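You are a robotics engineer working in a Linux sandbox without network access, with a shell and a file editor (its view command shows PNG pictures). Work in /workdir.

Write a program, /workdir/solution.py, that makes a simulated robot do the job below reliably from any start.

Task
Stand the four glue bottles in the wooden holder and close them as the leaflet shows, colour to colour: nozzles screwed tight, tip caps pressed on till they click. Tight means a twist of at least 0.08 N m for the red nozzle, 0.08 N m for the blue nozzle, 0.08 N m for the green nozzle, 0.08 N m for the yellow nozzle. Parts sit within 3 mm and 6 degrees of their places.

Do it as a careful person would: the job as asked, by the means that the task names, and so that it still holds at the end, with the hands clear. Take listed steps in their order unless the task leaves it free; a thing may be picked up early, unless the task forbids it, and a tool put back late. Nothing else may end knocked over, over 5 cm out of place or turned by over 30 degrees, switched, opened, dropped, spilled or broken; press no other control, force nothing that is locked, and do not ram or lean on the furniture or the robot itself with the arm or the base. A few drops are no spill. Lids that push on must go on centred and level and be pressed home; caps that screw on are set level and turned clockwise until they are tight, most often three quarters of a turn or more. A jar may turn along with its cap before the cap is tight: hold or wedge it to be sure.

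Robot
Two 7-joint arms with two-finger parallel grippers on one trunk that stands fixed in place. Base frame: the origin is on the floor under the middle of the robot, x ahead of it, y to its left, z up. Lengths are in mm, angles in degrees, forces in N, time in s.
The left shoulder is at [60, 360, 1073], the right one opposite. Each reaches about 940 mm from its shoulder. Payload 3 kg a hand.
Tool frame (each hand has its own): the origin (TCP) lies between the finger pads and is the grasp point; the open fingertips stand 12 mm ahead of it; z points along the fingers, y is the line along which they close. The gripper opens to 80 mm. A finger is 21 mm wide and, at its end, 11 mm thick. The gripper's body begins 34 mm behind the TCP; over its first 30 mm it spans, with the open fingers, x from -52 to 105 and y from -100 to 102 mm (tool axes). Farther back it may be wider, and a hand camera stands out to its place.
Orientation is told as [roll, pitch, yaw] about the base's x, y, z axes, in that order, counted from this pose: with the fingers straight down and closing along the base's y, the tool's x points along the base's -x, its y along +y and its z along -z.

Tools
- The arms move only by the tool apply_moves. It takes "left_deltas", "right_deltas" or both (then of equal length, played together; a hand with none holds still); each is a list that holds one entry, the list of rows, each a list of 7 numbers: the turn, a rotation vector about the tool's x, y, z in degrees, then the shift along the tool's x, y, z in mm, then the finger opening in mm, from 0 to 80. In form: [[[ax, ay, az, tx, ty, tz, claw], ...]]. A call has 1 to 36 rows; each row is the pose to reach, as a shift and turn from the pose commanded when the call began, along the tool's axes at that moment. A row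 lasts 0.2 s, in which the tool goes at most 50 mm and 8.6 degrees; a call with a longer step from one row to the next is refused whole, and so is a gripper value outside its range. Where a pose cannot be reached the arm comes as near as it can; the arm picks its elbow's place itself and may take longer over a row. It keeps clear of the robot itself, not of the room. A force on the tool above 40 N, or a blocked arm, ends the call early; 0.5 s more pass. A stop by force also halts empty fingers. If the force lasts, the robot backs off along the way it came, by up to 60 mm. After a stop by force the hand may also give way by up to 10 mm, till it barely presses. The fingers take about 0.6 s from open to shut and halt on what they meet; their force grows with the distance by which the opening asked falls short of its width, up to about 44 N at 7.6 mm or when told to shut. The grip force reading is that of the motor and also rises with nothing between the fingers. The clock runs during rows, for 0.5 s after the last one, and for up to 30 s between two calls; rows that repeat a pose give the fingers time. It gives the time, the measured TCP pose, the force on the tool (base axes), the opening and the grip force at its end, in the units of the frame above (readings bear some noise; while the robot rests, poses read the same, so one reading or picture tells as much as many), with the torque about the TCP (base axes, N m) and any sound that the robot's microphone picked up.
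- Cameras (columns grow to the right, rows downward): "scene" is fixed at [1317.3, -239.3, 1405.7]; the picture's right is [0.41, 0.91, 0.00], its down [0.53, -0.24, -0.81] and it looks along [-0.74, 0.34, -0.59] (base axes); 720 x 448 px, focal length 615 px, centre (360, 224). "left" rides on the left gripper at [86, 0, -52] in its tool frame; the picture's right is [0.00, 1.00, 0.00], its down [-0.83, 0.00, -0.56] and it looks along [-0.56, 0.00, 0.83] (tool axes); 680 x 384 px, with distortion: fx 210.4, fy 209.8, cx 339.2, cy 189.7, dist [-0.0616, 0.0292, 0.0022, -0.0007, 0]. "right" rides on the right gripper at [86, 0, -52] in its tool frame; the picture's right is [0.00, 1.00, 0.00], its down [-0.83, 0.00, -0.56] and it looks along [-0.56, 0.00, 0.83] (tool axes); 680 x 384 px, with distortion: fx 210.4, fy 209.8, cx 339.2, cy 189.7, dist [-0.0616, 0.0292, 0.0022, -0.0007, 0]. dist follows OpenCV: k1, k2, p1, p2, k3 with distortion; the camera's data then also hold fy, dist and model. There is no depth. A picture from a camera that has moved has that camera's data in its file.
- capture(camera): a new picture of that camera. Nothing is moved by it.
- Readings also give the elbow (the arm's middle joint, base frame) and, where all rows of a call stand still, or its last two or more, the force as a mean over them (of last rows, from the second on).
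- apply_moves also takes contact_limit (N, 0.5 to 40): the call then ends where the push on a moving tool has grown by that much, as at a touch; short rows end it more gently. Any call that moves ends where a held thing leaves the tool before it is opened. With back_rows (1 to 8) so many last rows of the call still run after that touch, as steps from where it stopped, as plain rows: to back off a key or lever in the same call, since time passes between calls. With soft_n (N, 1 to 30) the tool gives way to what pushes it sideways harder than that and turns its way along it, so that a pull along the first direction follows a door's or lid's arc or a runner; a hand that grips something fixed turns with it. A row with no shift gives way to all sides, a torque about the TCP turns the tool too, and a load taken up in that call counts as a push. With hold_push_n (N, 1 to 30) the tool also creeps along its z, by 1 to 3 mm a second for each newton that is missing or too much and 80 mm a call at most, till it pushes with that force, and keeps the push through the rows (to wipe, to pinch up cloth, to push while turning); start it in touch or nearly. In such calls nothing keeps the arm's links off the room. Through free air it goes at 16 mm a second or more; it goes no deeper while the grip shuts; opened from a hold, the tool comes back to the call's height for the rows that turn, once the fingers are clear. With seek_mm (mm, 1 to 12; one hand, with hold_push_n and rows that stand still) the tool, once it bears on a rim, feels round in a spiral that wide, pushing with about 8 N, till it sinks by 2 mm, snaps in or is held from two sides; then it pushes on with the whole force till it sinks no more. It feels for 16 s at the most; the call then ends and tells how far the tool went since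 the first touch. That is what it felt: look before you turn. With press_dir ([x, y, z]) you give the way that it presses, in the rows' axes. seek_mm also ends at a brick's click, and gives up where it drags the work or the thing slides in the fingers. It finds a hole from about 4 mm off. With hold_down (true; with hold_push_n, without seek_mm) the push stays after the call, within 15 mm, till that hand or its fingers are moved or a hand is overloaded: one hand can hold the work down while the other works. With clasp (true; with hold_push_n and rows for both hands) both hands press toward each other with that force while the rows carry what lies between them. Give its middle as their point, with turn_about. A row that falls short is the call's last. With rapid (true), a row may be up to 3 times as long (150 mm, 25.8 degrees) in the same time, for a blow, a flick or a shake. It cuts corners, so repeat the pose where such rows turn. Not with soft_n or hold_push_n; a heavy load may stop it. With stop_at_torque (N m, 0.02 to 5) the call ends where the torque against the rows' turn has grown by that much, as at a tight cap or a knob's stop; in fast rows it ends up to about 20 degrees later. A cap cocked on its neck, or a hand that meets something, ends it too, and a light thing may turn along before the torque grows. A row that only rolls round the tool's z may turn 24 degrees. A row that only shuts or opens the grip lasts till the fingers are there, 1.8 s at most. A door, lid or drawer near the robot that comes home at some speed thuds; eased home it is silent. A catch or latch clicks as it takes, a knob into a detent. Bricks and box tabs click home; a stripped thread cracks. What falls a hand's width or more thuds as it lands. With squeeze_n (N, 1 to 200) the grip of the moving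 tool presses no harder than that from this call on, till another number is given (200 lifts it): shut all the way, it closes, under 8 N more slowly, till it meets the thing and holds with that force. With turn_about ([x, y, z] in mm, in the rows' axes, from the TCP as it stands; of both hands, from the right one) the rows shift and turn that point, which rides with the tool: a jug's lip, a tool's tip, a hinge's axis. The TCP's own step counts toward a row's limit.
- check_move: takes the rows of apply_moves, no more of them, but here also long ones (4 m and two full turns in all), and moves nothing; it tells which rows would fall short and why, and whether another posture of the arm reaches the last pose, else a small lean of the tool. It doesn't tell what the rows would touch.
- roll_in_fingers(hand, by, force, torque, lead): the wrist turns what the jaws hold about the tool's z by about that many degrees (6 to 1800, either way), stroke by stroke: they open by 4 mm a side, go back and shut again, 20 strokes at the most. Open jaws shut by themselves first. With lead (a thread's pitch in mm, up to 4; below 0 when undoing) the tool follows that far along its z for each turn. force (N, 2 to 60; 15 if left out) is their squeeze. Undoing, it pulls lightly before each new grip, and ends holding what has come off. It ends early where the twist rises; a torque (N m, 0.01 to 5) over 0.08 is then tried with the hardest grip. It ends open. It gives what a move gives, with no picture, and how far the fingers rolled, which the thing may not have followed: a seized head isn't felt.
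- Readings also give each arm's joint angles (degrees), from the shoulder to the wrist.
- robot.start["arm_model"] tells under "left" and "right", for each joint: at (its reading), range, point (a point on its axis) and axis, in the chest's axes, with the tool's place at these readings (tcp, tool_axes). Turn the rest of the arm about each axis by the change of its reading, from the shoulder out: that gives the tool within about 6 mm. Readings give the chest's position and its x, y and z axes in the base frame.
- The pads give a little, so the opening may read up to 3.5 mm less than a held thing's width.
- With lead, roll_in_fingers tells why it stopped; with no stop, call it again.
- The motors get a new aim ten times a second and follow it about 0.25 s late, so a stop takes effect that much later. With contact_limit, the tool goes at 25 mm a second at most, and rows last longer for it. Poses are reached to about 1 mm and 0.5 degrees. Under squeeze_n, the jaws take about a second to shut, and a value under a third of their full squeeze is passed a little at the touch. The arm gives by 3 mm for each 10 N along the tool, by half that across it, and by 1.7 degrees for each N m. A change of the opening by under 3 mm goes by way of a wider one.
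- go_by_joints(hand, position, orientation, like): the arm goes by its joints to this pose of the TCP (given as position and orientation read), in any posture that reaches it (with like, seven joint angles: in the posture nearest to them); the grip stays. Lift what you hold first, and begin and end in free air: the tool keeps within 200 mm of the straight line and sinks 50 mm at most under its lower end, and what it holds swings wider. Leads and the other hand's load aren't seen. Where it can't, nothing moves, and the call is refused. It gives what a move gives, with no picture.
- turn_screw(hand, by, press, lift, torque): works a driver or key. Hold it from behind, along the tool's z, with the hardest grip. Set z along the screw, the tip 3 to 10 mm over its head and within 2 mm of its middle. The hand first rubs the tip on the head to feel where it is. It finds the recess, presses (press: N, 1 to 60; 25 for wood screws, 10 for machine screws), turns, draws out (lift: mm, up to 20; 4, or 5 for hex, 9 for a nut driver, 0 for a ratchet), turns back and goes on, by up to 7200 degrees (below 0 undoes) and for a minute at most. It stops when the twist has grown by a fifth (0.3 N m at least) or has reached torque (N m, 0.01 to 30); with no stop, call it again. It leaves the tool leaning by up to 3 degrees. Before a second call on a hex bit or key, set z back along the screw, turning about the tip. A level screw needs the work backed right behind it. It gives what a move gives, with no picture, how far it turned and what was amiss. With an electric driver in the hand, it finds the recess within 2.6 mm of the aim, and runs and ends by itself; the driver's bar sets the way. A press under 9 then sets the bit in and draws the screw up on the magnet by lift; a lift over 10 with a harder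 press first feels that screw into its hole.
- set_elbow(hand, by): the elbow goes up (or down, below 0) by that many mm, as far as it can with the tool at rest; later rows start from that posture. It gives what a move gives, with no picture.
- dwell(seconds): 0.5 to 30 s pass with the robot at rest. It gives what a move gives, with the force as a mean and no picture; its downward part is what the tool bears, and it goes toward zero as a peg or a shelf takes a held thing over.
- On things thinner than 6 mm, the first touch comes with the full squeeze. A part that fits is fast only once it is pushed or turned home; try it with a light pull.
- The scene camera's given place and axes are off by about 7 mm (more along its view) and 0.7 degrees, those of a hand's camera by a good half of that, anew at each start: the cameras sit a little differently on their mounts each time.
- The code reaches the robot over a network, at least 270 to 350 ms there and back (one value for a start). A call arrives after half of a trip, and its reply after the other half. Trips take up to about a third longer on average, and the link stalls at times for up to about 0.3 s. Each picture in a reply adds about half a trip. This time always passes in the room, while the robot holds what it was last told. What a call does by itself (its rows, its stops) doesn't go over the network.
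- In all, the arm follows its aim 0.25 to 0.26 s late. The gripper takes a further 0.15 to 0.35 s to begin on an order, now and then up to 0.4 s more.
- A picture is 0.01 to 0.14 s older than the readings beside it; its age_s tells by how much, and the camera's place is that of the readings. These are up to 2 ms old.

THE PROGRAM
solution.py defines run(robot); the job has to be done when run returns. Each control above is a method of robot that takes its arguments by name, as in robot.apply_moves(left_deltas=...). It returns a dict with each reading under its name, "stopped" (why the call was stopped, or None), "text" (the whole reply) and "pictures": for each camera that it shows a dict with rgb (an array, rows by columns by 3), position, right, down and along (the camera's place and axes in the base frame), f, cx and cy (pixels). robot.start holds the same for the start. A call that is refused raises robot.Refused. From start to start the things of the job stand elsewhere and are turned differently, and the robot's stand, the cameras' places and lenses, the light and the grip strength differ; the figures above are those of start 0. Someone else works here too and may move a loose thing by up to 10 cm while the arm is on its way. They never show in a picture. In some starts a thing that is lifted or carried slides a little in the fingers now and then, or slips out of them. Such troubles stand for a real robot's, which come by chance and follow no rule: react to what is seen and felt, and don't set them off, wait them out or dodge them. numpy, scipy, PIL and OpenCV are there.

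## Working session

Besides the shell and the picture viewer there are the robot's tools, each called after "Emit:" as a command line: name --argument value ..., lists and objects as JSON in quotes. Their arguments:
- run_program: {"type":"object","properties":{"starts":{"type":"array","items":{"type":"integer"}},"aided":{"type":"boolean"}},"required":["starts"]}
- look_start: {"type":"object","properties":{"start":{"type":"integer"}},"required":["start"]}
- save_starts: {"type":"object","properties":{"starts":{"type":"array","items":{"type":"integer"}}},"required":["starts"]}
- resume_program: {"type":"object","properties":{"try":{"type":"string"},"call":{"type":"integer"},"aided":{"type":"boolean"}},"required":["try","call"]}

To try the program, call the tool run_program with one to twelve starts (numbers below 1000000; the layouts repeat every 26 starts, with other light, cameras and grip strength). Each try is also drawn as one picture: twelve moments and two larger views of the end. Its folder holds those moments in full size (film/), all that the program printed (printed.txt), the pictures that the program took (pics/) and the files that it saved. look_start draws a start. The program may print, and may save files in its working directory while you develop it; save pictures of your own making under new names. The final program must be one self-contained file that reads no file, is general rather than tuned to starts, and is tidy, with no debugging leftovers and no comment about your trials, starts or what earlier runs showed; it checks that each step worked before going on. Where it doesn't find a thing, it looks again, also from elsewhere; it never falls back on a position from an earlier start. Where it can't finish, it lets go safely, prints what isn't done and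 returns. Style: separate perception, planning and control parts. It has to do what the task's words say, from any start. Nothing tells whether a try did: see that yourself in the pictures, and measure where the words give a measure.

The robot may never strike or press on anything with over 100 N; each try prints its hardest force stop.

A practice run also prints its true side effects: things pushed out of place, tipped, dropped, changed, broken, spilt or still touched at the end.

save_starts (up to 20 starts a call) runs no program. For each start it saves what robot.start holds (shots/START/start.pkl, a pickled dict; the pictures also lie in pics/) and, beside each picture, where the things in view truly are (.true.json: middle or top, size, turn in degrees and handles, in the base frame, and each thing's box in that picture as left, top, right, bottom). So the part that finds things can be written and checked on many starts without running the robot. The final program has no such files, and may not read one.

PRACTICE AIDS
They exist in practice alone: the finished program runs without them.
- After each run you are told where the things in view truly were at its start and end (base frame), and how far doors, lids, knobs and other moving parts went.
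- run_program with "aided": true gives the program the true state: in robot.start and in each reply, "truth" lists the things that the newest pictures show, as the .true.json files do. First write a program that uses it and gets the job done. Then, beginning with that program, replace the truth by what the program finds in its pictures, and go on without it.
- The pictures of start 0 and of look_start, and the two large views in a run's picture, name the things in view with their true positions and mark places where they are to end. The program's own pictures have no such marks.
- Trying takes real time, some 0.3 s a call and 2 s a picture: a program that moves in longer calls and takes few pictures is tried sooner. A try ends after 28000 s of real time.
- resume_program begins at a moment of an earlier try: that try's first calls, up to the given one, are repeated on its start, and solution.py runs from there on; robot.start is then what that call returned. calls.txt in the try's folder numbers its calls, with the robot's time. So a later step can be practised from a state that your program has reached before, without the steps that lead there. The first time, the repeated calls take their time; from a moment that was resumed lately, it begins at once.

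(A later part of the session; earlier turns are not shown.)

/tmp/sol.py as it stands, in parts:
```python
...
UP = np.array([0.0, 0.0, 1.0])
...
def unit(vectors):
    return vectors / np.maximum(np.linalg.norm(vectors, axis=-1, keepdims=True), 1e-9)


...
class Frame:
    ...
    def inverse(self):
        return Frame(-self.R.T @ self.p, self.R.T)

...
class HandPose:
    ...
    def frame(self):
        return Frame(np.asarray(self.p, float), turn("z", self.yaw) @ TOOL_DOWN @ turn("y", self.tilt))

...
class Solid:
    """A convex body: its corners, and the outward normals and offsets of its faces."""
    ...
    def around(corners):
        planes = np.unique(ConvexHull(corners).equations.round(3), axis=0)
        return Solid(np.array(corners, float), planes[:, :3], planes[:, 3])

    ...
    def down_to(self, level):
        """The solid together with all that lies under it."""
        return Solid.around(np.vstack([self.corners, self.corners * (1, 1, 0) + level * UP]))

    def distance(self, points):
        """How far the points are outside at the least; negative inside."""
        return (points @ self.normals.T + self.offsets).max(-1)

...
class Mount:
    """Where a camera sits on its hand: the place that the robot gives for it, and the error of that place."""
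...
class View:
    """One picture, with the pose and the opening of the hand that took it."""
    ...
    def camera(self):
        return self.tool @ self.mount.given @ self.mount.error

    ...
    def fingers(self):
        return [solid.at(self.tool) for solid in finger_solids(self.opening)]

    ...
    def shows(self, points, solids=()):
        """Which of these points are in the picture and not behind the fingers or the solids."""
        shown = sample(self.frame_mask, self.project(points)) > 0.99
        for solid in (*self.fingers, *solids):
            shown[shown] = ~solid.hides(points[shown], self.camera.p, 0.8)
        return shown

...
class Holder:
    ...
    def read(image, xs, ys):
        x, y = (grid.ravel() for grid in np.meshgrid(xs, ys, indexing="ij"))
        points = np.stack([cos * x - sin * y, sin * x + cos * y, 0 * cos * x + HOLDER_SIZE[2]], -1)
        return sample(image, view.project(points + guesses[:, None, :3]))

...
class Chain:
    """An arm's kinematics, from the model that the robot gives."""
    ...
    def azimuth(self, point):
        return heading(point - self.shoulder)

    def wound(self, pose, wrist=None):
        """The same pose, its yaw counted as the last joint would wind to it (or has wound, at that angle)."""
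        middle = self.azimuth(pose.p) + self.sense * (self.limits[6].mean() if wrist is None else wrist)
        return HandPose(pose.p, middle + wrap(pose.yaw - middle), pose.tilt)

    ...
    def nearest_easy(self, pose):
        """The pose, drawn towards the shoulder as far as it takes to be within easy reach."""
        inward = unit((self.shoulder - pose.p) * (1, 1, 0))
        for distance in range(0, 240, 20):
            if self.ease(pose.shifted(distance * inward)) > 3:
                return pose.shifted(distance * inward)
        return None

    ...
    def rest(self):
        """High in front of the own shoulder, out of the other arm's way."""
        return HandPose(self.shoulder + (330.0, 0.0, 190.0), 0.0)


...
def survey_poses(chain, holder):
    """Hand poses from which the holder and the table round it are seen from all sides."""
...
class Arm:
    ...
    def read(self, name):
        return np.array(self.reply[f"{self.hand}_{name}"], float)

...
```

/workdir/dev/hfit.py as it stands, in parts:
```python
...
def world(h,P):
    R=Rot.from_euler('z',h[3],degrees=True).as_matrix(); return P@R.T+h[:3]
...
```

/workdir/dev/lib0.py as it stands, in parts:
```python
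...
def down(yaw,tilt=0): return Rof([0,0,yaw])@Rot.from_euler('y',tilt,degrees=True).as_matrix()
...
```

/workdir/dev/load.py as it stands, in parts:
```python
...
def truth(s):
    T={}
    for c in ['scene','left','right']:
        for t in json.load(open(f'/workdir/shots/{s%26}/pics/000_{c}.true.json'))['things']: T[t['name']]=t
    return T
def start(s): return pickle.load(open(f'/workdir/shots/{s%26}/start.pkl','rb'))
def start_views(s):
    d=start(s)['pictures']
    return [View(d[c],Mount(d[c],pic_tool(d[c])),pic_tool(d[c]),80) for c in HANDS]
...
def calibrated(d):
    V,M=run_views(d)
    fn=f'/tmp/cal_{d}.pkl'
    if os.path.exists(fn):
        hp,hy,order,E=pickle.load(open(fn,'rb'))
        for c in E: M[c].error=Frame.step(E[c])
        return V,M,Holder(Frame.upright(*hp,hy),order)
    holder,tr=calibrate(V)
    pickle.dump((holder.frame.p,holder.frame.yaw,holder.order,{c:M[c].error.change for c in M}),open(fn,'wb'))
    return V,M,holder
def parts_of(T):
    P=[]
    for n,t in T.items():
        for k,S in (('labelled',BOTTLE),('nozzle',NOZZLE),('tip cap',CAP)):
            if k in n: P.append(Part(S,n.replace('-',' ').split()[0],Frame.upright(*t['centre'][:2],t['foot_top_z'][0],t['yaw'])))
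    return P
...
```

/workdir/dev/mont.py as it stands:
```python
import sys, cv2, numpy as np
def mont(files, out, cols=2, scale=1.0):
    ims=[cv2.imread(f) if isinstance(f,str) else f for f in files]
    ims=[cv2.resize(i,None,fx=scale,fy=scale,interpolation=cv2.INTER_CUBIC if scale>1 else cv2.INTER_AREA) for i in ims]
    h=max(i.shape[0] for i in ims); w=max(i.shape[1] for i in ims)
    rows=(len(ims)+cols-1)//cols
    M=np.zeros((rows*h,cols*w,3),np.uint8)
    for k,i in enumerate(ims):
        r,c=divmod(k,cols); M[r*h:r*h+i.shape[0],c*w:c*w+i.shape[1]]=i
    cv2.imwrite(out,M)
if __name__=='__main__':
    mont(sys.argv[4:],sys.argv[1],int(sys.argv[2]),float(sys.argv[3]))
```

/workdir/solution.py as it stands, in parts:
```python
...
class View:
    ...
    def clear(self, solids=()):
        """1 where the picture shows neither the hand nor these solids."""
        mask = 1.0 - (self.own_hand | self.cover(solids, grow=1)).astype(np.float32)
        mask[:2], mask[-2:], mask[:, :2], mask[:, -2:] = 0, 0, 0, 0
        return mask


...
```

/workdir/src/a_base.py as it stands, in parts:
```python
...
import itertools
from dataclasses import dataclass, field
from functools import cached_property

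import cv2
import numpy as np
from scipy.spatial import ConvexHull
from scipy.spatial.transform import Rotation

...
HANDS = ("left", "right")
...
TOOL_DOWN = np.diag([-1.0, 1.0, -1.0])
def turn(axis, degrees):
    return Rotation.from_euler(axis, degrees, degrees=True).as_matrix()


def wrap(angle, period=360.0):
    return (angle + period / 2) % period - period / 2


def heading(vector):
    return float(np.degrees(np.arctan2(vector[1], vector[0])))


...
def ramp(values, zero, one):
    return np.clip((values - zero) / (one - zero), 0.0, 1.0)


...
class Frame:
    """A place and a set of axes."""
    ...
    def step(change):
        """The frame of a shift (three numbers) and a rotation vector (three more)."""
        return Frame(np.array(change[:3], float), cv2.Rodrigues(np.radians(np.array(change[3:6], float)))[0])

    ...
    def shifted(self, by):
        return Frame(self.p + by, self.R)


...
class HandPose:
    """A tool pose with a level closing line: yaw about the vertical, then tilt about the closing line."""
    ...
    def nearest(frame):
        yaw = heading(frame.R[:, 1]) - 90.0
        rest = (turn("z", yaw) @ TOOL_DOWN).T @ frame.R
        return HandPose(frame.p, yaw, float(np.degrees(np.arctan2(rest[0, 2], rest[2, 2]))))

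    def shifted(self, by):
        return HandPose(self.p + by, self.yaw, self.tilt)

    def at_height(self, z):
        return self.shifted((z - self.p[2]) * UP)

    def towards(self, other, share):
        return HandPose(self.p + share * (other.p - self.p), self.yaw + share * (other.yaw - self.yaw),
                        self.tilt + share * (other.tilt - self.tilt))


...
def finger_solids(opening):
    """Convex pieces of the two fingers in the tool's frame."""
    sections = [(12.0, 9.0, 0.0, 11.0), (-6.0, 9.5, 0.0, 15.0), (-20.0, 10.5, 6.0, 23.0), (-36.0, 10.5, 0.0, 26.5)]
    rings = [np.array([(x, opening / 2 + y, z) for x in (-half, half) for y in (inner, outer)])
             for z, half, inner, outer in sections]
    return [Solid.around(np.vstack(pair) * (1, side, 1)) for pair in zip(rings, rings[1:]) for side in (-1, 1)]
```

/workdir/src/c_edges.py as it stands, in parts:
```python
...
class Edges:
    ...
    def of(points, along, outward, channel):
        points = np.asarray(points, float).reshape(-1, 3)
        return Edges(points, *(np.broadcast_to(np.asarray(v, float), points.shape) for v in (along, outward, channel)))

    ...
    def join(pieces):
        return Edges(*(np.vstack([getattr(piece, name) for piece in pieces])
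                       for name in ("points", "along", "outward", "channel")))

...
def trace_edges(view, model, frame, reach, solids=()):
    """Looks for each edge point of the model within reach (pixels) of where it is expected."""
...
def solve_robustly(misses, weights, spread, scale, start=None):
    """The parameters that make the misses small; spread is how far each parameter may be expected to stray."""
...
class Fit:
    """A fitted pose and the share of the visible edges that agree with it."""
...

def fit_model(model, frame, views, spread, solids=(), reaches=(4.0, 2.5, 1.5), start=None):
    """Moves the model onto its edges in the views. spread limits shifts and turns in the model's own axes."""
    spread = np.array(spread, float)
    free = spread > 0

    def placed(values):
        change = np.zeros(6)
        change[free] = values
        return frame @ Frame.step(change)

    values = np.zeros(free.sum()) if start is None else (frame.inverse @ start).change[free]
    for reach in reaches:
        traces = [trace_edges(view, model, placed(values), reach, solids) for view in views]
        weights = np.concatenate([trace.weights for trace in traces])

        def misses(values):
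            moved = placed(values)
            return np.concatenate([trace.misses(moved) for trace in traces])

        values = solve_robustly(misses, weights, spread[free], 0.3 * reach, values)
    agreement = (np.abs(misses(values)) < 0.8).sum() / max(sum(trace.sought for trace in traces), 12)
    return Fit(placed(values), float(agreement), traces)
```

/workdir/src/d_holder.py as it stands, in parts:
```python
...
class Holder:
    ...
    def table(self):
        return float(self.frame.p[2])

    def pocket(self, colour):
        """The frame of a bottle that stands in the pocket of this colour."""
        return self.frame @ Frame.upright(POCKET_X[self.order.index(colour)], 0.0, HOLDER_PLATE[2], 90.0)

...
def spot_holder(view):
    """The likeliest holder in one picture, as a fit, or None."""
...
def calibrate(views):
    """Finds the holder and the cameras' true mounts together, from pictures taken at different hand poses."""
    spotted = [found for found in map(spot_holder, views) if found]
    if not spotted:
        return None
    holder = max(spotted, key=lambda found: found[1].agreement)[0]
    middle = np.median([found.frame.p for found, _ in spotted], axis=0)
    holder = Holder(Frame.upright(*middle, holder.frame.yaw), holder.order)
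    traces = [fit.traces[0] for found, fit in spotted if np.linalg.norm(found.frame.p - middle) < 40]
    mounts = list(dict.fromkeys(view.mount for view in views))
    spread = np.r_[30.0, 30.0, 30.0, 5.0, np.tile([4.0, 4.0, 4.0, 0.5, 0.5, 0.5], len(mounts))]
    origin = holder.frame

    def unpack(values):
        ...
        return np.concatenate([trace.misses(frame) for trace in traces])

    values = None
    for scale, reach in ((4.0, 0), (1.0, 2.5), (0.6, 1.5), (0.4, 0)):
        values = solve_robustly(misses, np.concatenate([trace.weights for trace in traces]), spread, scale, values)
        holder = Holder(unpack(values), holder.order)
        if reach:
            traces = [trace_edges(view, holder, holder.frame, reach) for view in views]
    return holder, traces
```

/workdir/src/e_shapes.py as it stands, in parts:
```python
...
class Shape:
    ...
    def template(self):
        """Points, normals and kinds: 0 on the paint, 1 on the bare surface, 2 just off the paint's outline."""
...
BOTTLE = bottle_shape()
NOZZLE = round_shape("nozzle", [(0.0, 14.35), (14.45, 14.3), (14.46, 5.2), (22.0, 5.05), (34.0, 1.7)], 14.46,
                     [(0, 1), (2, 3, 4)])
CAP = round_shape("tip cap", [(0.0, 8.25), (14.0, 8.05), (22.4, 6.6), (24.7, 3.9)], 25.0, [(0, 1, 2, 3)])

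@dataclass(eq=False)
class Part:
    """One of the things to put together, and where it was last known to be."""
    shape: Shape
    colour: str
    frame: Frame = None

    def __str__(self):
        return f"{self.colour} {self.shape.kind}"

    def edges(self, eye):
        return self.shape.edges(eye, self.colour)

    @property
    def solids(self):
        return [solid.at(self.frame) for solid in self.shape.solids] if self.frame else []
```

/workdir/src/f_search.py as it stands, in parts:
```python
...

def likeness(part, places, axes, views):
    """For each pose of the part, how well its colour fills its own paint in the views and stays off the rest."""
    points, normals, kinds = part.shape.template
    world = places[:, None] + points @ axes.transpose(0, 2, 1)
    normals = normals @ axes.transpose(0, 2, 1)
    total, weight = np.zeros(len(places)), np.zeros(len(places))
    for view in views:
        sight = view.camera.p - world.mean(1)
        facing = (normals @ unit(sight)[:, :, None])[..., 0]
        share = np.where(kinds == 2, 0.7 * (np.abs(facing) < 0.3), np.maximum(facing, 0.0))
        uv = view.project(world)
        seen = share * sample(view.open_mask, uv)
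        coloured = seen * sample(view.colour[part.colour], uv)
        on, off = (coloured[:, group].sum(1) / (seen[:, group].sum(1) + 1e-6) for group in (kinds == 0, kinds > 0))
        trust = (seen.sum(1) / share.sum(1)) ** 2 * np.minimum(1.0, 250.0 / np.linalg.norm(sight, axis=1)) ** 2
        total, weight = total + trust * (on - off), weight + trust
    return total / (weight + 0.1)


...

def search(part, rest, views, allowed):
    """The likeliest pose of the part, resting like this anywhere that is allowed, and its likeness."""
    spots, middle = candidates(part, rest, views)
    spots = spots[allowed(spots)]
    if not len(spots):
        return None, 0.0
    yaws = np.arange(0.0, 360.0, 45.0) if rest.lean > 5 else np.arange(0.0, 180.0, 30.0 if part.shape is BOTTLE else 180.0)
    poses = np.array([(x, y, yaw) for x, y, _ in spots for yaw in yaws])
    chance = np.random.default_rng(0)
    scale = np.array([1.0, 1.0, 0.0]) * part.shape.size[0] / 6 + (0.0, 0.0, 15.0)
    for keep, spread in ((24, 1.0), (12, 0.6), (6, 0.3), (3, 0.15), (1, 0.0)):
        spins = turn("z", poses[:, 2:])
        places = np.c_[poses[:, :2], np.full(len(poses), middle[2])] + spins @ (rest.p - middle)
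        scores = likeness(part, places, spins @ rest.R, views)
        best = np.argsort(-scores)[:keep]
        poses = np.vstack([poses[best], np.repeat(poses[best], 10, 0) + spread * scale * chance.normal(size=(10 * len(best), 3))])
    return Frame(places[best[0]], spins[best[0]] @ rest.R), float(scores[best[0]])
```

View /tmp/m.png

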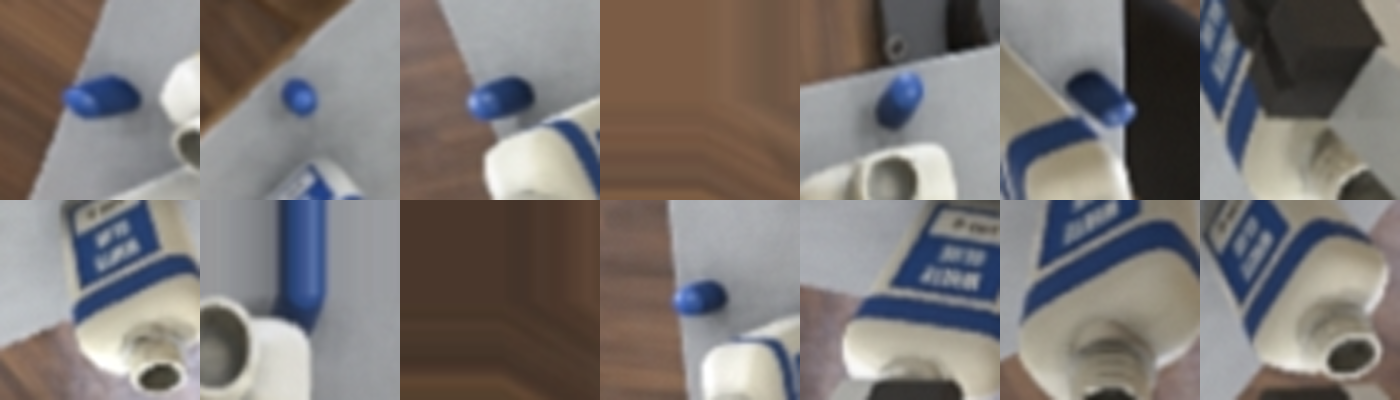

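```bash
cd /workdir && python3 - <<'EOF'
s=open('src/f_search.py').read()
s=s.replace("def likeness(part, places, axes, views):","def likeness(part, places, axes, views, solids):")
s=s.replace("""        sight = view.camera.p - world.mean(1)
""","""        sight = view.camera.p - middles
""").replace("""    total, weight = np.zeros""","""    middles = world[:, kinds == 0].mean(1)
    total, weight = np.zeros""")
s=s.replace("""        total, weight = total + trust""","""        trust *= view.shows(middles, solids)
        total, weight = total + trust""")
s=s.replace("def search(part, rest, views, allowed):","def search(part, rest, views, solids, allowed):").replace("spins @ rest.R, views)","spins @ rest.R, views, solids)")
open('src/f_search.py','w').write(s)
EOF
cat > src/g_room.py <<'EOF'


# ======================================================================================================================
# Perception: whatever else stands on the table
# ======================================================================================================================

def textured_points(views):
    """Points in space, from features that two pictures show alike."""
    sift, found = cv2.SIFT_create(1500, contrastThreshold=0.02), []
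    for view in views:
        grey = cv2.cvtColor(view.rgb, cv2.COLOR_RGB2GRAY)
        keys, descriptors = sift.detectAndCompute(grey, (view.open_mask > 0).astype(np.uint8))
        if len(keys) > 1:
            found.append((view.camera.p, view.rays([key.pt for key in keys]), descriptors))
    points = [np.zeros((0, 3))]
    for (eye, rays, descriptors), (other_eye, other_rays, other_descriptors) in itertools.combinations(found, 2):
        pairs = np.array([(best.queryIdx, best.trainIdx) for best, second
                          in cv2.BFMatcher().knnMatch(descriptors, other_descriptors, k=2)
                          if best.distance < 0.8 * second.distance], int).reshape(-1, 2)
        a, b = rays[pairs[:, 0]], other_rays[pairs[:, 1]]
        across = np.cross(a, b)
        sine = np.linalg.norm(across, axis=1) + 1e-9
        reach, other_reach = ((np.cross(other_eye - eye, ray) * across).sum(1) / sine ** 2 for ray in (b, a))
        gap = np.abs(across @ (other_eye - eye)) / sine
        good = (sine > 0.15) & (np.minimum(reach, other_reach) > 60) & (gap < 0.003 * (reach + other_reach))
        points.append((eye + reach[:, None] * a)[good])
    return np.vstack(points)


def standing_boards(points, table):
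    """Solids under the flat, upright or leaning things that many of the points lie on, such as the leaflet."""
    chance, boards = np.random.default_rng(0), []
    points = points[(points[:, 2] > table + 20) & (points[:, 2] < table + 400)]
    while len(points) >= 40:
        corners = points[chance.integers(len(points), size=(600, 3))]
        normals = unit(np.cross(corners[:, 1] - corners[:, 0], corners[:, 2] - corners[:, 0]))
        near = np.abs(normals @ points.T - (normals * corners[:, 0]).sum(1)[:, None]) < 4.0
        near = near[(near.sum(1) * (np.abs(normals[:, 2]) < 0.8) * normals.any(1)).argmax()]
        if near.sum() < 40:
            break
        middle = points[near].mean(0)
        normal = np.linalg.svd(points[near] - middle, full_matrices=False)[2][2]
        along = unit(np.cross(normal, UP))
        slope = np.cross(along, normal)
        ends = np.percentile((points[near] - middle) @ along, (1, 99)) + (-60.0, 60.0)
        levels = np.array([table, np.percentile(points[near, 2], 99) + 30.0])
        boards.append(Solid.around([middle + end * along + (level - middle[2]) / slope[2] * slope + side * normal
                                    for end in ends for level in levels for side in (-3.0, 3.0)]).down_to(table))
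        points = points[boards[-1].distance(points) > 15]
    return boards
EOF
cd dev; cat > p9.py <<'EOF'
from load import *
ims=[]
for d,s in (('011_start0',0),('011_start4',4),('011_start6',6)):
    V,M,H=calibrated(d); P=parts_of(truth(s)); t0=time.time()
    X=textured_points(V); X=X[np.linalg.norm(X-H.frame.p,axis=1)<800]
    B=standing_boards(X,H.table)
    print(len(X),time.time()-t0,[(n,t['centre'],t['size'],t['yaw']) for n,t in truth(s).items() if 'leaf' in n])
    for b in B: print(H.frame.inverse(b.corners[:8:2]).round().tolist(),(abs(b.distance(X))<4).sum())
    im=np.zeros((500,560,3),np.uint8); L=H.frame.inverse(X)
    for q in L:
        if q[2]>-6: cv2.circle(im,(int(280+q[0]*.4),int(330-q[1]*.4)),1,(255,255,255) if q[2]<5 else (0,255,0) if q[2]<22 else (0,160,255) if q[2]<115 else (0,0,255),-1)
    for b in B+H.solids+[q for p in P for q in p.solids]:
        c=H.frame.inverse(b.corners); cv2.polylines(im,[cv2.convexHull(np.c_[280+c[:,0]*.4,330-c[:,1]*.4].astype(np.int32))],True,(255,128,0))
    ims.append(im)
mont(ims,'/tmp/m.png',3)
for s in range(26):
    h=max(filter(None,map(spot_holder,start_views(s))),key=lambda f:f[1].agreement)[0]
    print(s,h.frame.p[:2].round(),round(h.frame.yaw),'v rest',round(h.frame.inverse((390,360,0))[1]),'v start',round(h.frame.inverse(start(s)['left_position'])[1]),end=' | ' if s%3<2 else '\n')
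EOF
python3 p9.py
```

```text
1341 4.673020839691162 [('glue bottle leaflet', [752.0, 416.0, 873.0], [420.0, 193.0, 265.0], -2.0)]
[[323.0, 250.0, -2.0], [326.0, 358.0, 180.0], [-168.0, 265.0, -2.0], [-165.0, 373.0, 180.0]] 333
[[-188.0, -97.0, 3.0], [-180.0, 57.0, 83.0], [172.0, -116.0, 3.0], [181.0, 38.0, 83.0]] 204
[[-62.0, 112.0, 0.0], [-58.0, 122.0, 142.0], [102.0, 56.0, 0.0], [105.0, 66.0, 142.0]] 86
[[-123.0, -117.0, -0.0], [-120.0, -135.0, 125.0], [263.0, -67.0, -0.0], [265.0, -85.0, 125.0]] 91
2058 5.342215299606323 []
[[-237.0, 250.0, 2.0], [-239.0, 370.0, 203.0], [263.0, 257.0, 2.0], [262.0, 377.0, 203.0]] 400
[[92.0, 160.0, -0.0], [90.0, 159.0, 105.0], [210.0, 3.0, -0.0], [208.0, 3.0, 105.0]] 279
[[166.0, -33.0, -2.0], [160.0, 22.0, 73.0], [-170.0, -71.0, -2.0], [-176.0, -16.0, 73.0]] 89
[[-209.0, 77.0, 0.0], [-210.0, 83.0, 136.0], [-43.0, 110.0, 0.0], [-44.0, 116.0, 136.0]] 86
[[-273.0, -115.0, -0.0], [-273.0, -120.0, 148.0], [174.0, -157.0, -0.0], [173.0, -162.0, 148.0]] 141
[[-236.0, 263.0, 1.0], [-240.0, 400.0, 253.0], [741.0, 289.0, 1.0], [737.0, 427.0, 253.0]] 126
1583 4.721757650375366 [('glue bottle leaflet', [465.0, 454.0, 873.0], [420.0, 193.0, 265.0], 0.0)]
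[[-250.0, 237.0, 2.0], [-251.0, 327.0, 154.0], [246.0, 242.0, 2.0], [245.0, 332.0, 154.0]] 300
[[158.0, 49.0, 0.0], [157.0, 46.0, 99.0], [-140.0, 205.0, 0.0], [-142.0, 203.0, 99.0]] 225
[[175.0, -95.0, -2.0], [178.0, 20.0, 74.0], [-177.0, -87.0, -2.0], [-175.0, 28.0, 74.0]] 138
[[243.0, 89.0, -1.0], [250.0, 110.0, 124.0], [-165.0, 221.0, -1.0], [-158.0, 243.0, 124.0]] 52
0 [662.  57.] 0 v rest 310 v start 224 | 1 [656.  -3.] -45 v rest 72 v start 184 | 2 [585. -70.] -45 v rest 167 v start 193
3 [516.  58.] 0 v rest 304 v start 272 | 4 [720. -77.] -45 v rest 80 v start 40 | 5 [612. 160.] 0 v rest 202 v start 293
6 [463. 107.] 0 v rest 255 v start 314 | 7 [475.  59.] 0 v rest 301 v start 225 | 8 [611. 157.] 0 v rest 204 v start 228
9 [617.  57.] 0 v rest 313 v start 226 | 10 [582. -72.] -45 v rest 172 v start 239 | 11 [614.  61.] 0 v rest 298 v start 181
12 [665.  62.] 0 v rest 300 v start 184 | 13 [569.  61.] -1 v rest 304 v start 256 | 14 [619.  53.] 0 v rest 310 v start 190
15 [516. 159.] 0 v rest 206 v start 188 | 16 [666.  63.] 0 v rest 304 v start 201 | 17 [564.  59.] 0 v rest 303 v start 171
18 [562. 161.] 0 v rest 202 v start 248 | 19 [515. 157.] 0 v rest 211 v start 300 | 20 [463.  59.] -1 v rest 300 v start 301
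21 [654. -72.] -45 v rest 121 v start 104 | 22 [571. 158.] 0 v rest 205 v start 261 | 23 [464. 112.] 0 v rest 252 v start 254
24 [613. 113.] 0 v rest 246 v start 217 | 25 [623.  57.] 0 v rest 307 v start 278 | 
```

View /tmp/m.png

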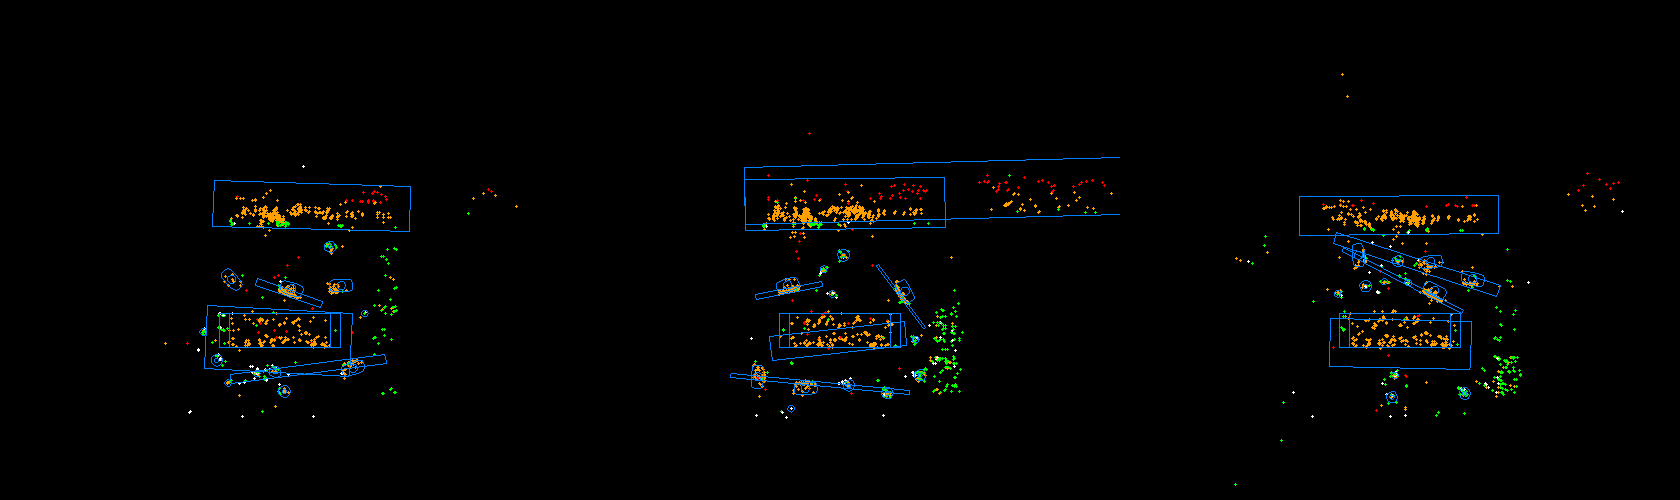

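```bash
cd /workdir && python3 - <<'EOF'
s=open('src/a_base.py').read()
s=s.replace("from functools import cached_property\n","from functools import cached_property, lru_cache\n").replace("from dataclasses import dataclass, field","from dataclasses import dataclass")
s=s.replace("from scipy.spatial import ConvexHull\n","from scipy.sparse.csgraph import connected_components\nfrom scipy.spatial import ConvexHull\nfrom scipy.spatial.distance import cdist\n")
open('src/a_base.py','w').write(s)

s=open('src/e_shapes.py').read()
s=s.replace('''    frame: Frame = None

''','''    frame: Frame = None
    placed: bool = False
    done: bool = False

''')
s=s.replace('''

@dataclass(eq=False)
class Part''','''SHAPES = (BOTTLE, NOZZLE, CAP)

# How each shape can lie when it has fallen over, as turns from upright.
FALLEN = {BOTTLE: (("x", 90), ("y", 90)), NOZZLE: (("y", 90), ("y", 123)), CAP: (("y", 90), ("y", 180))}
# Heights of a part's foot over the foot of what it goes on: at the first touch of a miss, set on, and home.
RIM = {BOTTLE: 30.0, NOZZLE: 106.0, CAP: 34.0}
SET = {BOTTLE: 0.0, NOZZLE: 102.0, CAP: 16.0}
HOME = {BOTTLE: 0.0, NOZZLE: 96.0, CAP: 15.0}
THREAD_LEAD = 3.0


def resting(shape, axes, level):
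    """The frame of the shape with these axes that just touches the level."""
    return Frame((level - (shape.seams @ axes.T)[:, 2].min()) * UP, axes)


@dataclass(eq=False)
class Part''')
open('src/e_shapes.py','w').write(s)

s=open('src/g_room.py').read()
s=s.replace('''+ (-60.0, 60.0)
        levels = np.array([table, np.percentile(points[near, 2], 99) + 30.0])''','''+ (-120.0, 120.0)
        levels = (table, table + BOARD_HEIGHT)''').replace("(points[:, 2] < table + 400)","(points[:, 2] < table + BOARD_HEIGHT)")
s=s.replace('''def textured_points''','''BOARD_HEIGHT = 400.0


def textured_points''')
s+='''

def low_heaps(points, table):
    """Solids round the clusters of points that lie a little over the table."""
    points = points[(points[:, 2] > table + 7) & (points[:, 2] < table + 40)]
    count, labels = connected_components(cdist(points, points) < 30)
    rim = 16.0 * turn("z", np.arange(0.0, 360.0, 45.0)[:, None])[:, :, 0]
    heaps = []
    for cluster in (points[labels == label] for label in range(count)):
        if len(cluster) >= 4:
            top = (cluster[:, None] + rim).reshape(-1, 3) * (1, 1, 0) + (np.median(cluster[:, 2]) + 3) * UP
            heaps.append(Solid.around(np.vstack([top, top * (1, 1, 0) + table * UP])))
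    return heaps


# ======================================================================================================================
# Perception: what is known of the whole scene
# ======================================================================================================================

class Scene:
    """The holder, the twelve parts and the things that only have to be kept clear of."""

    def __init__(self, holder, views):
        self.holder, self.table = holder, holder.table
        self.parts = {(shape, colour): Part(shape, colour) for shape in SHAPES for colour in holder.order}
        self.boards, self.heaps = [], []
        for part in self.parts.values():
            self.find(part, views, holder.frame.p, 480.0)
        self.standing_room = [part.frame.p for part in self.parts.values() if part.frame]
        points = textured_points(views)
        points = points[np.linalg.norm(points - holder.frame.p, axis=1) < 700]
        for solid in self.solids():
            points = points[solid.distance(points) > 12]
        self.boards = standing_boards(points, self.table)
        for board in self.boards:
            points = points[board.distance(points) > 15]
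        self.heaps = low_heaps(points, self.table)

    def solids(self, *without):
        """The holder and the parts whose places are known."""
        return self.holder.solids + [solid for part in self.parts.values() if part not in without for solid in part.solids]

    def base(self, part):
        """The part that this one goes on; None for a bottle."""
        return None if part.shape is BOTTLE else self.parts[SHAPES[SHAPES.index(part.shape) - 1], part.colour]

    def seat(self, part, heights):
        """The part's frame at one of the heights RIM, SET or HOME over what it goes on."""
        under = self.base(part).frame if self.base(part) else self.holder.pocket(part.colour)
        return Frame.upright(*under((0.0, 0.0, heights[part.shape])), under.yaw)

    def refit(self, part, frame, views, shift, rise=0.0, lean=0.0, reaches=(6.0, 4.0, 2.5, 1.5)):
        """Fits the part to the views; shift and rise (mm) and lean (degrees) are how far it may be from the frame."""
        upright = frame.lean < 5
        spread = (shift, shift, rise, lean, lean, 2 * shift * (part.shape is BOTTLE or not upright))
        return fit_model(part, frame, views, spread, self.solids(part), reaches, Frame.upright(*frame.p))

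    def find(self, part, views, near, radius, fallen=False):
        """Searches the views for the part round a place, and notes where it is if it shows clearly."""
        postures = [np.eye(3)] + [turn(*how) for how in FALLEN[part.shape] if fallen]
        best, solids = (0.0, None), self.solids(part)
        for axes in postures:
            frame, score = search(part, resting(part.shape, axes, self.table), views, solids,
                                  lambda spots: np.linalg.norm((spots - near)[:, :2], axis=1) < radius)
            if score > 0.35:
                fit = self.refit(part, frame, views, 4.0)
                if fit.agreement > 0.45 and score + fit.agreement > best[0]:
                    best = score + fit.agreement, fit.frame
        if best[1]:
            part.frame = best[1]
        return best[1] is not None

    def confirm(self, part, view):
        """Whether the part is about where it was; if so, its place is made exact."""
        fit = self.refit(part, part.frame, [view], 1.5 if part.placed else 4.0)
        if fit.agreement > 0.45:
            part.frame = fit.frame
        return fit.agreement > 0.45

    def follow_moved(self, view):
        """Looks for loose parts that the view shows to be gone from their places."""
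        for part in self.parts.values():
            if part.frame and not part.placed and np.linalg.norm(part.frame.p - view.camera.p) < 330:
                solids, frame = self.solids(part), part.frame
                if (view.shows(frame(part.shape.template[0][:70]), [*solids]).mean() > 0.7
                        and likeness(part, frame.p[None], frame.R[None], [view], solids)[0] < 0.1):
                    self.find(part, [view], frame.p, 130.0)

    def in_hand(self, part, held, view):
        """The part's frame in the tool's, measured in the view; None if it does not show between the fingers."""
        expected, best = view.tool @ held, None
        pivot = Frame(view.tool.p, view.tool.R)
        starts = [(0, 0, 0)] + list(itertools.product((0, -7, 7), (0, 7, -5, 14), (0, -15, 15, -30, 30)))[1:]
        for x, z, pitch in starts:
            guess = pivot @ Frame.step((x, 0, z, 0, pitch, 0)) @ held
            fit = fit_model(part, guess, [view], (4.0, 0.7, 2.0, 0.3, 5.0, 0.5), (), (8.0, 5.0, 3.0, 2.0, 1.5), pivot)
            if best is None or fit.agreement > best.agreement:
                best = fit
            if best.agreement > 0.7:
                break
        return view.tool.inverse @ best.frame if best.agreement > 0.45 else None
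'''
s=s.replace("expected, best = view.tool @ held, None\n        pivot = Frame(view.tool.p, view.tool.R)","best, pivot = None, view.tool").replace("[*solids]","solids")
open('src/g_room.py','w').write(s)

s=open('src/c_edges.py').read()
a=s.index("def fit_model")
s=s[:a]+'''def fit_model(model, frame, views, spread, solids=(), reaches=(4.0, 2.5, 1.5), pivot=None):
    """Moves the model onto its edges in the views. spread limits its shifts and turns along the pivot's axes."""
    spread, pivot = np.array(spread, float), pivot or frame
    free, local = spread > 0, pivot.inverse @ frame

    def placed(values):
        change = np.zeros(6)
        change[free] = values
        return pivot @ Frame.step(change) @ local

    def misses(values):
        moved = placed(values)
        return np.concatenate([trace.misses(moved) for trace in traces])

    values = np.zeros(free.sum())
    for reach in reaches:
        traces = [trace_edges(view, model, placed(values), reach, solids) for view in views]
        weights = np.concatenate([trace.weights for trace in traces])
        values = solve_robustly(misses, weights, spread[free], 0.3 * reach, values)
    agreement = (np.abs(misses(values)) < 0.8).sum() / max(sum(trace.sought for trace in traces), 12)
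    return Fit(placed(values), float(agreement), traces)
'''
open('src/c_edges.py','w').write(s)
EOF
cat > src/i_plan.py <<'EOF'


# ======================================================================================================================
# Planning: room for the hand, grasps and routes
# ======================================================================================================================

GRIP_HEIGHT = {BOTTLE: 78.0, NOZZLE: 14.5, CAP: 16.0}
GRIP_GAP = 15.0
TILTS = (0, 10, -10, 20, -20, 30, 40, 50)
# The palm, the camera with its bracket, and the wrist, as boxes in the tool's frame with a spacing for their points.
HAND_BOXES = (((-32, -102, -100), (32, 102, -34), 8), ((-54, -30, -100), (108, 30, -40), 8),
              ((-80, -80, -240), (80, 80, -105), 20))


@lru_cache(maxsize=None)
def hand_points(opening):
    """Points all over the hand's surface, in the tool's frame."""
    points = []
    for low, high, spacing in HAND_BOXES:
        axes = [np.linspace(a, b, int((b - a) / spacing) + 2) for a, b in zip(low, high)]
        grid = np.stack(np.meshgrid(*axes), -1).reshape(-1, 3)
        points.append(grid[((grid == low) | (grid == high)).any(1)])
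    for solid in finger_solids(opening):
        points += [np.linspace(a, b, 5) for a, b in itertools.combinations(solid.corners, 2)]
    return np.unique(np.vstack(points).round(), axis=0)


class Room:
    """What the hand has to stay clear of. Each solid reaches down to the table, so the way up is always free."""

    def __init__(self, solids, table):
        self.table = table
        self.solids = [solid.down_to(table) for solid in solids]
        self.bounds = [(solid.corners.min(0) - 20, solid.corners.max(0) + 20) for solid in self.solids]

    def clearance(self, points):
        """The gap between the points and the nearest solid, up to 20 mm."""
        gap, low, high = 20.0, points.min(0), points.max(0)
        for solid, (start, end) in zip(self.solids, self.bounds):
            if (start < high).all() and (end > low).all():
                gap = solid.distance(points[((points > start) & (points < end)).all(1)]).min(initial=gap)
        return float(gap)


@dataclass
class Grasp:
    pose: HandPose
    width: float
    cost: float

    @property
    def opening(self):
        return float(min(round(self.width + GRIP_GAP), 80))


def grasps(part, table):
    """The ways to take the part from above with a level closing line that is square to its axis."""
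    frame, size = part.frame, part.shape.size
    if part.shape is BOTTLE:
        lines = [(heading(frame.R[:, k]), size[k], 1.5 * (k == 0)) for k in (1, 0) if abs(frame.R[2, k]) < 0.3]
    elif abs(frame.R[2, 2]) > 0.97:
        lines = [(yaw, size[0], 0.0) for yaw in range(0, 180, 15)]
    else:
        lines = [(heading(frame.R[:, 2]) + 90, size[0], 0.0)]
    point = frame((0.0, 0.0, GRIP_HEIGHT[part.shape]))
    for (line, width, cost), side, tilt in itertools.product(lines, (-90, 90), TILTS):
        lowest = table + 2.5 + 12 * np.cos(np.radians(tilt)) + 9 * abs(np.sin(np.radians(tilt)))
        yield Grasp(HandPose(point, line + side, tilt).at_height(max(point[2], lowest)), width, cost + 0.04 * abs(tilt))


def holding(held, seat, yaw):
    """The hand's pose at this yaw that stands the held part (its frame in the tool's) upright on the seat."""
    pose = HandPose(np.zeros(3), yaw, float(np.degrees(np.arctan2(held.R[0, 2], -held.R[2, 2]))))
    return pose.shifted(seat.p - pose.frame(held.p))


def placing_yaws(shape, held, seat):
    if shape is not BOTTLE:
        return np.arange(0.0, 360.0, 30.0) + seat.yaw
    return seat.yaw - (holding(held, seat, 0.0).frame @ held).yaw + np.array([0.0, 180.0])


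class Planner:
    """Chooses how one part is taken and set down."""

    def __init__(self, scene, part):
        self.scene, self.part = scene, part
        self.own = [piece for piece in (scene.base(part), part) if piece]
        self.room = Room(scene.solids(part) + scene.boards + scene.heaps, scene.table)

    def pose_cost(self, chain, pose, opening, part_frame):
        """How tight and how strained the pose is; infinite if the hand does not fit or the arm does not reach."""
        points = pose.frame(hand_points(opening))
        local = part_frame.inverse(points[np.linalg.norm(points - pose.p, axis=1) < 110])
        gap = self.room.clearance(points)
        if (gap < 2.0 or points[:, 2].min() < self.scene.table + 1.5
                or min(solid.distance(local).min() for solid in self.part.shape.solids) < 2.0):
            return np.inf
        ease = chain.ease(pose)
        return np.inf if ease < 0 else 3 * ramp(gap, 15.0, 0.0) ** 2 + 2 * ramp(ease, 25.0, 0.0) ** 2

    def placing(self, chain, held, opening, seats, start):
        """The cheapest way (cost, seat, yaw) to stand the held part on one of the seats, coming from a pose."""
        best = (np.inf, None, None)
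        for number, seat in enumerate(seats):
            options = [chain.wound(holding(held, seat, yaw)) for yaw in placing_yaws(self.part.shape, held, seat)]
            for pose in sorted(options, key=lambda pose: abs(pose.yaw - start.yaw)):
                cost = 0.1 * number + 0.002 * abs(pose.yaw - start.yaw) + 0.02 * abs(pose.tilt)
                if cost < best[0] and abs(pose.tilt) < 75:
                    cost += self.pose_cost(chain, pose, opening, pose.frame @ held)
                    best = min(best, (cost, seat, pose.yaw), key=lambda option: option[0])
        return best

    def carrying(self, arms, seats):
        """The cheapest arm and grasp that get the part onto one of the seats, or None. The first arm is preferred."""
        best = (np.inf, None)
        for grasp in sorted(grasps(self.part, self.scene.table), key=lambda grasp: grasp.cost):
            held = grasp.pose.frame.inverse @ self.part.frame
            for number, arm in enumerate(arms):
                pose = arm.chain.wound(grasp.pose)
                cost = grasp.cost + 0.4 * number + 0.001 * abs(pose.yaw - arm.pose.yaw)
                if cost < best[0]:
                    cost += self.pose_cost(arm.chain, pose, grasp.opening, self.part.frame)
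                if cost < best[0]:
                    cost += self.placing(arm.chain, held, grasp.opening, seats, pose)[0]
                if cost < best[0]:
                    best = cost, (arm, grasp)
        return best[1]

    def from_above(self, arms, point, opening):
        """The arm and the upright pose that suit work at this point best, or None."""
        options = [(0.4 * number + 0.004 * abs(wrist + 45), arm,
                    HandPose(point, arm.chain.azimuth(point) + arm.chain.sense * wrist))
                   for number, arm in enumerate(arms) for wrist in range(-150, 61, 35)]
        far_off = Frame.upright(0.0, 0.0, 0.0)
        costs = [cost + self.pose_cost(arm.chain, pose, opening, far_off) for cost, arm, pose in options]
        return options[int(np.argmin(costs))][1:] if min(costs) < np.inf else None

    def free_seats(self):
        """Places on the bare table, between the holder and where parts have stood, those nearest the robot first."""
        holder = self.scene.holder.frame
        spots = [holder.p + share * (spot - holder.p) for spot in self.scene.standing_room for share in (1.0, 0.8, 0.6)]
        rim = 32.0 * turn("z", np.arange(0.0, 360.0, 20.0)[:, None])[:, :, 0]
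        spots = [spot for spot in spots if self.room.clearance(spot + 3 * UP + np.vstack([rim, rim / 2])) > 10]
        spots.sort(key=lambda spot: np.linalg.norm(spot[:2] - (480.0, 0.0)))
        return [Frame.upright(*spot[:2], self.scene.table, holder.yaw + 90) for spot in spots[:6]]


def route(scene, chain, start, goal, load=()):
    """Poses that lead from the start to the goal over all that stands on the table; load is what the hand carries."""
    points = np.vstack([hand_points(80.0)[::5], (0.0, 0.0, 15.0), *load])
    goal = chain.wound(goal)
    steps = int(max(np.linalg.norm(goal.p - start.p) / 120, abs(goal.yaw - start.yaw) / 40, abs(goal.tilt - start.tilt) / 20)) + 1
    poses = [start.towards(goal, share) for share in np.linspace(0, 1, steps + 1)]
    top = max(solid.corners[:, 2].max() for solid in scene.solids())
    height = top + 22 + max(-(points @ pose.frame.R.T)[:, 2].min() for pose in poses)
    poses = [pose.at_height(max(pose.p[2], height)) for pose in poses]
    boards = Room(scene.boards, scene.table)
    anchor = chain.shoulder + 450.0 * unit((scene.holder.frame.p - chain.shoulder) * (1, 1, 0))
    for number in range(1, steps):
        for share in np.linspace(0, 1, 8):
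            pose = poses[number].shifted(share * (anchor - poses[number].p) * (1, 1, 0))
            if chain.ease(pose) > -3 and boards.clearance(pose.frame(points)) > 15:
                poses[number] = pose
                break
    return [pose for pose, last in zip(poses + [goal], [start] + poses)
            if np.linalg.norm(pose.p - last.p) + abs(pose.yaw - last.yaw) + abs(pose.tilt - last.tilt) > 1e-6] or [goal]
EOF
cat > src/k_arm.py <<'EOF'


# ======================================================================================================================
# Control: moving one arm
# ======================================================================================================================

class Trouble(Exception):
    """A step did not work."""


class Arm:
    """One arm. It keeps track of the commanded pose, from which the robot counts each call's rows."""

    def __init__(self, robot, hand):
        self.robot, self.hand, self.reply = robot, hand, robot.start
        chest = Frame(np.array(robot.start["chest position"], float), np.array(robot.start["chest axes"], float).T)
        self.chain = Chain(robot.start["arm_model"][hand], chest)
        self.mount = Mount(robot.start["pictures"][hand], self.tool)
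        self.first_view = View(robot.start["pictures"][hand], self.mount, self.tool, self.opening)
        self.commanded = self.tool
        self.claw = float(np.clip(round(self.opening), 0, 80))
        self.sounds = ""

    def read(self, name):
        return np.array(self.reply[f"{self.hand}_{name}"], float)

    @property
    def tool(self):
        return Frame(self.read("position"), turn("xyz", self.read("orientation")) @ TOOL_DOWN)

    @property
    def opening(self):
        return float(self.read("opening"))

    @property
    def pose(self):
        return self.chain.wound(HandPose.nearest(self.commanded), self.read("joint angles")[6])

    def note(self, reply):
        self.reply = reply
        self.sounds += f"{reply.get('heard') or ''} "

    def play(self, frames, **options):
        """Runs through these tool frames, one a row. Gives the reason if the robot stopped early."""
        for first in range(0, len(frames), 20):
            batch = frames[first:first + 20]
            changes = [(self.commanded.inverse @ frame).change for frame in batch]
            rows = [[*map(float, change[3:]), *map(float, change[:3]), float(self.claw)] for change in changes]
            self.note(self.robot.apply_moves(**{f"{self.hand}_deltas": [rows]}, **options))
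            if self.reply["stopped"]:
                self.commanded = self.tool
                return self.reply["stopped"]
            self.commanded = batch[-1]
        return None

    def glide(self, *goals, step=40.0, **options):
        """Moves along straight legs through the poses, slowing down at the end of the last."""
        frames, here = [], self.pose
        for number, goal in enumerate(goals, 1):
            goal = self.chain.wound(goal)
            rows = max(np.linalg.norm(goal.p - here.p) / step,
                       np.hypot(goal.yaw - here.yaw, goal.tilt - here.tilt) / 8.0, 1e-3)
            shares = np.arange(1, np.ceil(rows) + 1) / np.ceil(rows)
            if number == len(goals) and step > 10 and rows > 0.2:
                shares = np.r_[shares[:-1], 1 - np.array([0.4, 0.1, 0.0]) / np.ceil(rows)]
            frames += [here.towards(goal, share).frame for share in shares]
            here = goal
        return self.play(frames, **options)

    def go(self, *goals, **options):
        """A move through free air, which has to arrive."""
        stopped = self.glide(*goals, **options)
        miss = (self.tool.inverse @ goals[-1].frame).change
        if stopped or np.linalg.norm(miss[:3]) > 8 or np.linalg.norm(miss[3:]) > 3:
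            self.commanded = self.tool
            raise Trouble(f"the {self.hand} hand did not arrive ({stopped or 'out of reach'})")

    def settle(self, pose, tolerance):
        """Goes to the pose, and comes down to it afresh while the hand reads too far to one side."""
        self.go(pose, step=8.0)
        for _ in range(4):
            if np.linalg.norm((self.tool.p - pose.p)[:2]) < tolerance:
                break
            self.go(pose.shifted(2.5 * UP), pose, step=1.3)

    def lower(self, z, step, force):
        """Goes straight down to this height or to a touch. Tells whether it was stopped."""
        return bool(self.glide(self.pose.at_height(z), step=step, contact_limit=force))

    def rise(self, by, step=15.0):
        self.go(self.pose.shifted(by * UP), step=step)

    def jaws(self, opening, **options):
        """Opens or shuts the fingers and waits until they are still."""
        self.claw = opening
        self.play([self.commanded], **options)
        if opening and abs(self.opening - opening) > 3:
            self.play([self.commanded] * 3)

    def roll(self, degrees, **options):
        """Turns what is between the fingers, stroke by stroke; gives how far they rolled and why they stopped."""
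        self.note(self.robot.roll_in_fingers(hand=self.hand, by=degrees, **options))
        self.commanded, self.claw = self.tool, float(np.clip(round(self.opening), 0, 80))
        return abs(float(self.reply.get("fingers rolled", 0.0))), self.reply["stopped"] or ""

    def look(self):
        return View(self.robot.capture(camera=self.hand)["pictures"][self.hand], self.mount, self.tool, self.opening)
EOF
cat > src/m_skills.py <<'EOF'


# ======================================================================================================================
# Control: the skills
# ======================================================================================================================

SQUEEZE = {BOTTLE: 30.0, NOZZLE: 30.0, CAP: 200.0}
TOUCH = 5.0
TIGHT = 0.15
LOOK_HEIGHT = 45.0
NUDGES = ((0, 0), (0, 0), (1, 0), (-1, 0), (0, 1), (0, -1))


@dataclass
class Load:
    """A part between the fingers: its frame in the tool's, and the grasp that took it."""
    arm: Arm
    part: Part
    held: Frame
    grasp: Grasp

    @property
    def gripped(self):
        return self.grasp.width - 4.5 < self.arm.opening < self.grasp.width + 2.5

    @property
    def foot(self):
        return self.arm.tool(self.held.p)


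class Worker:
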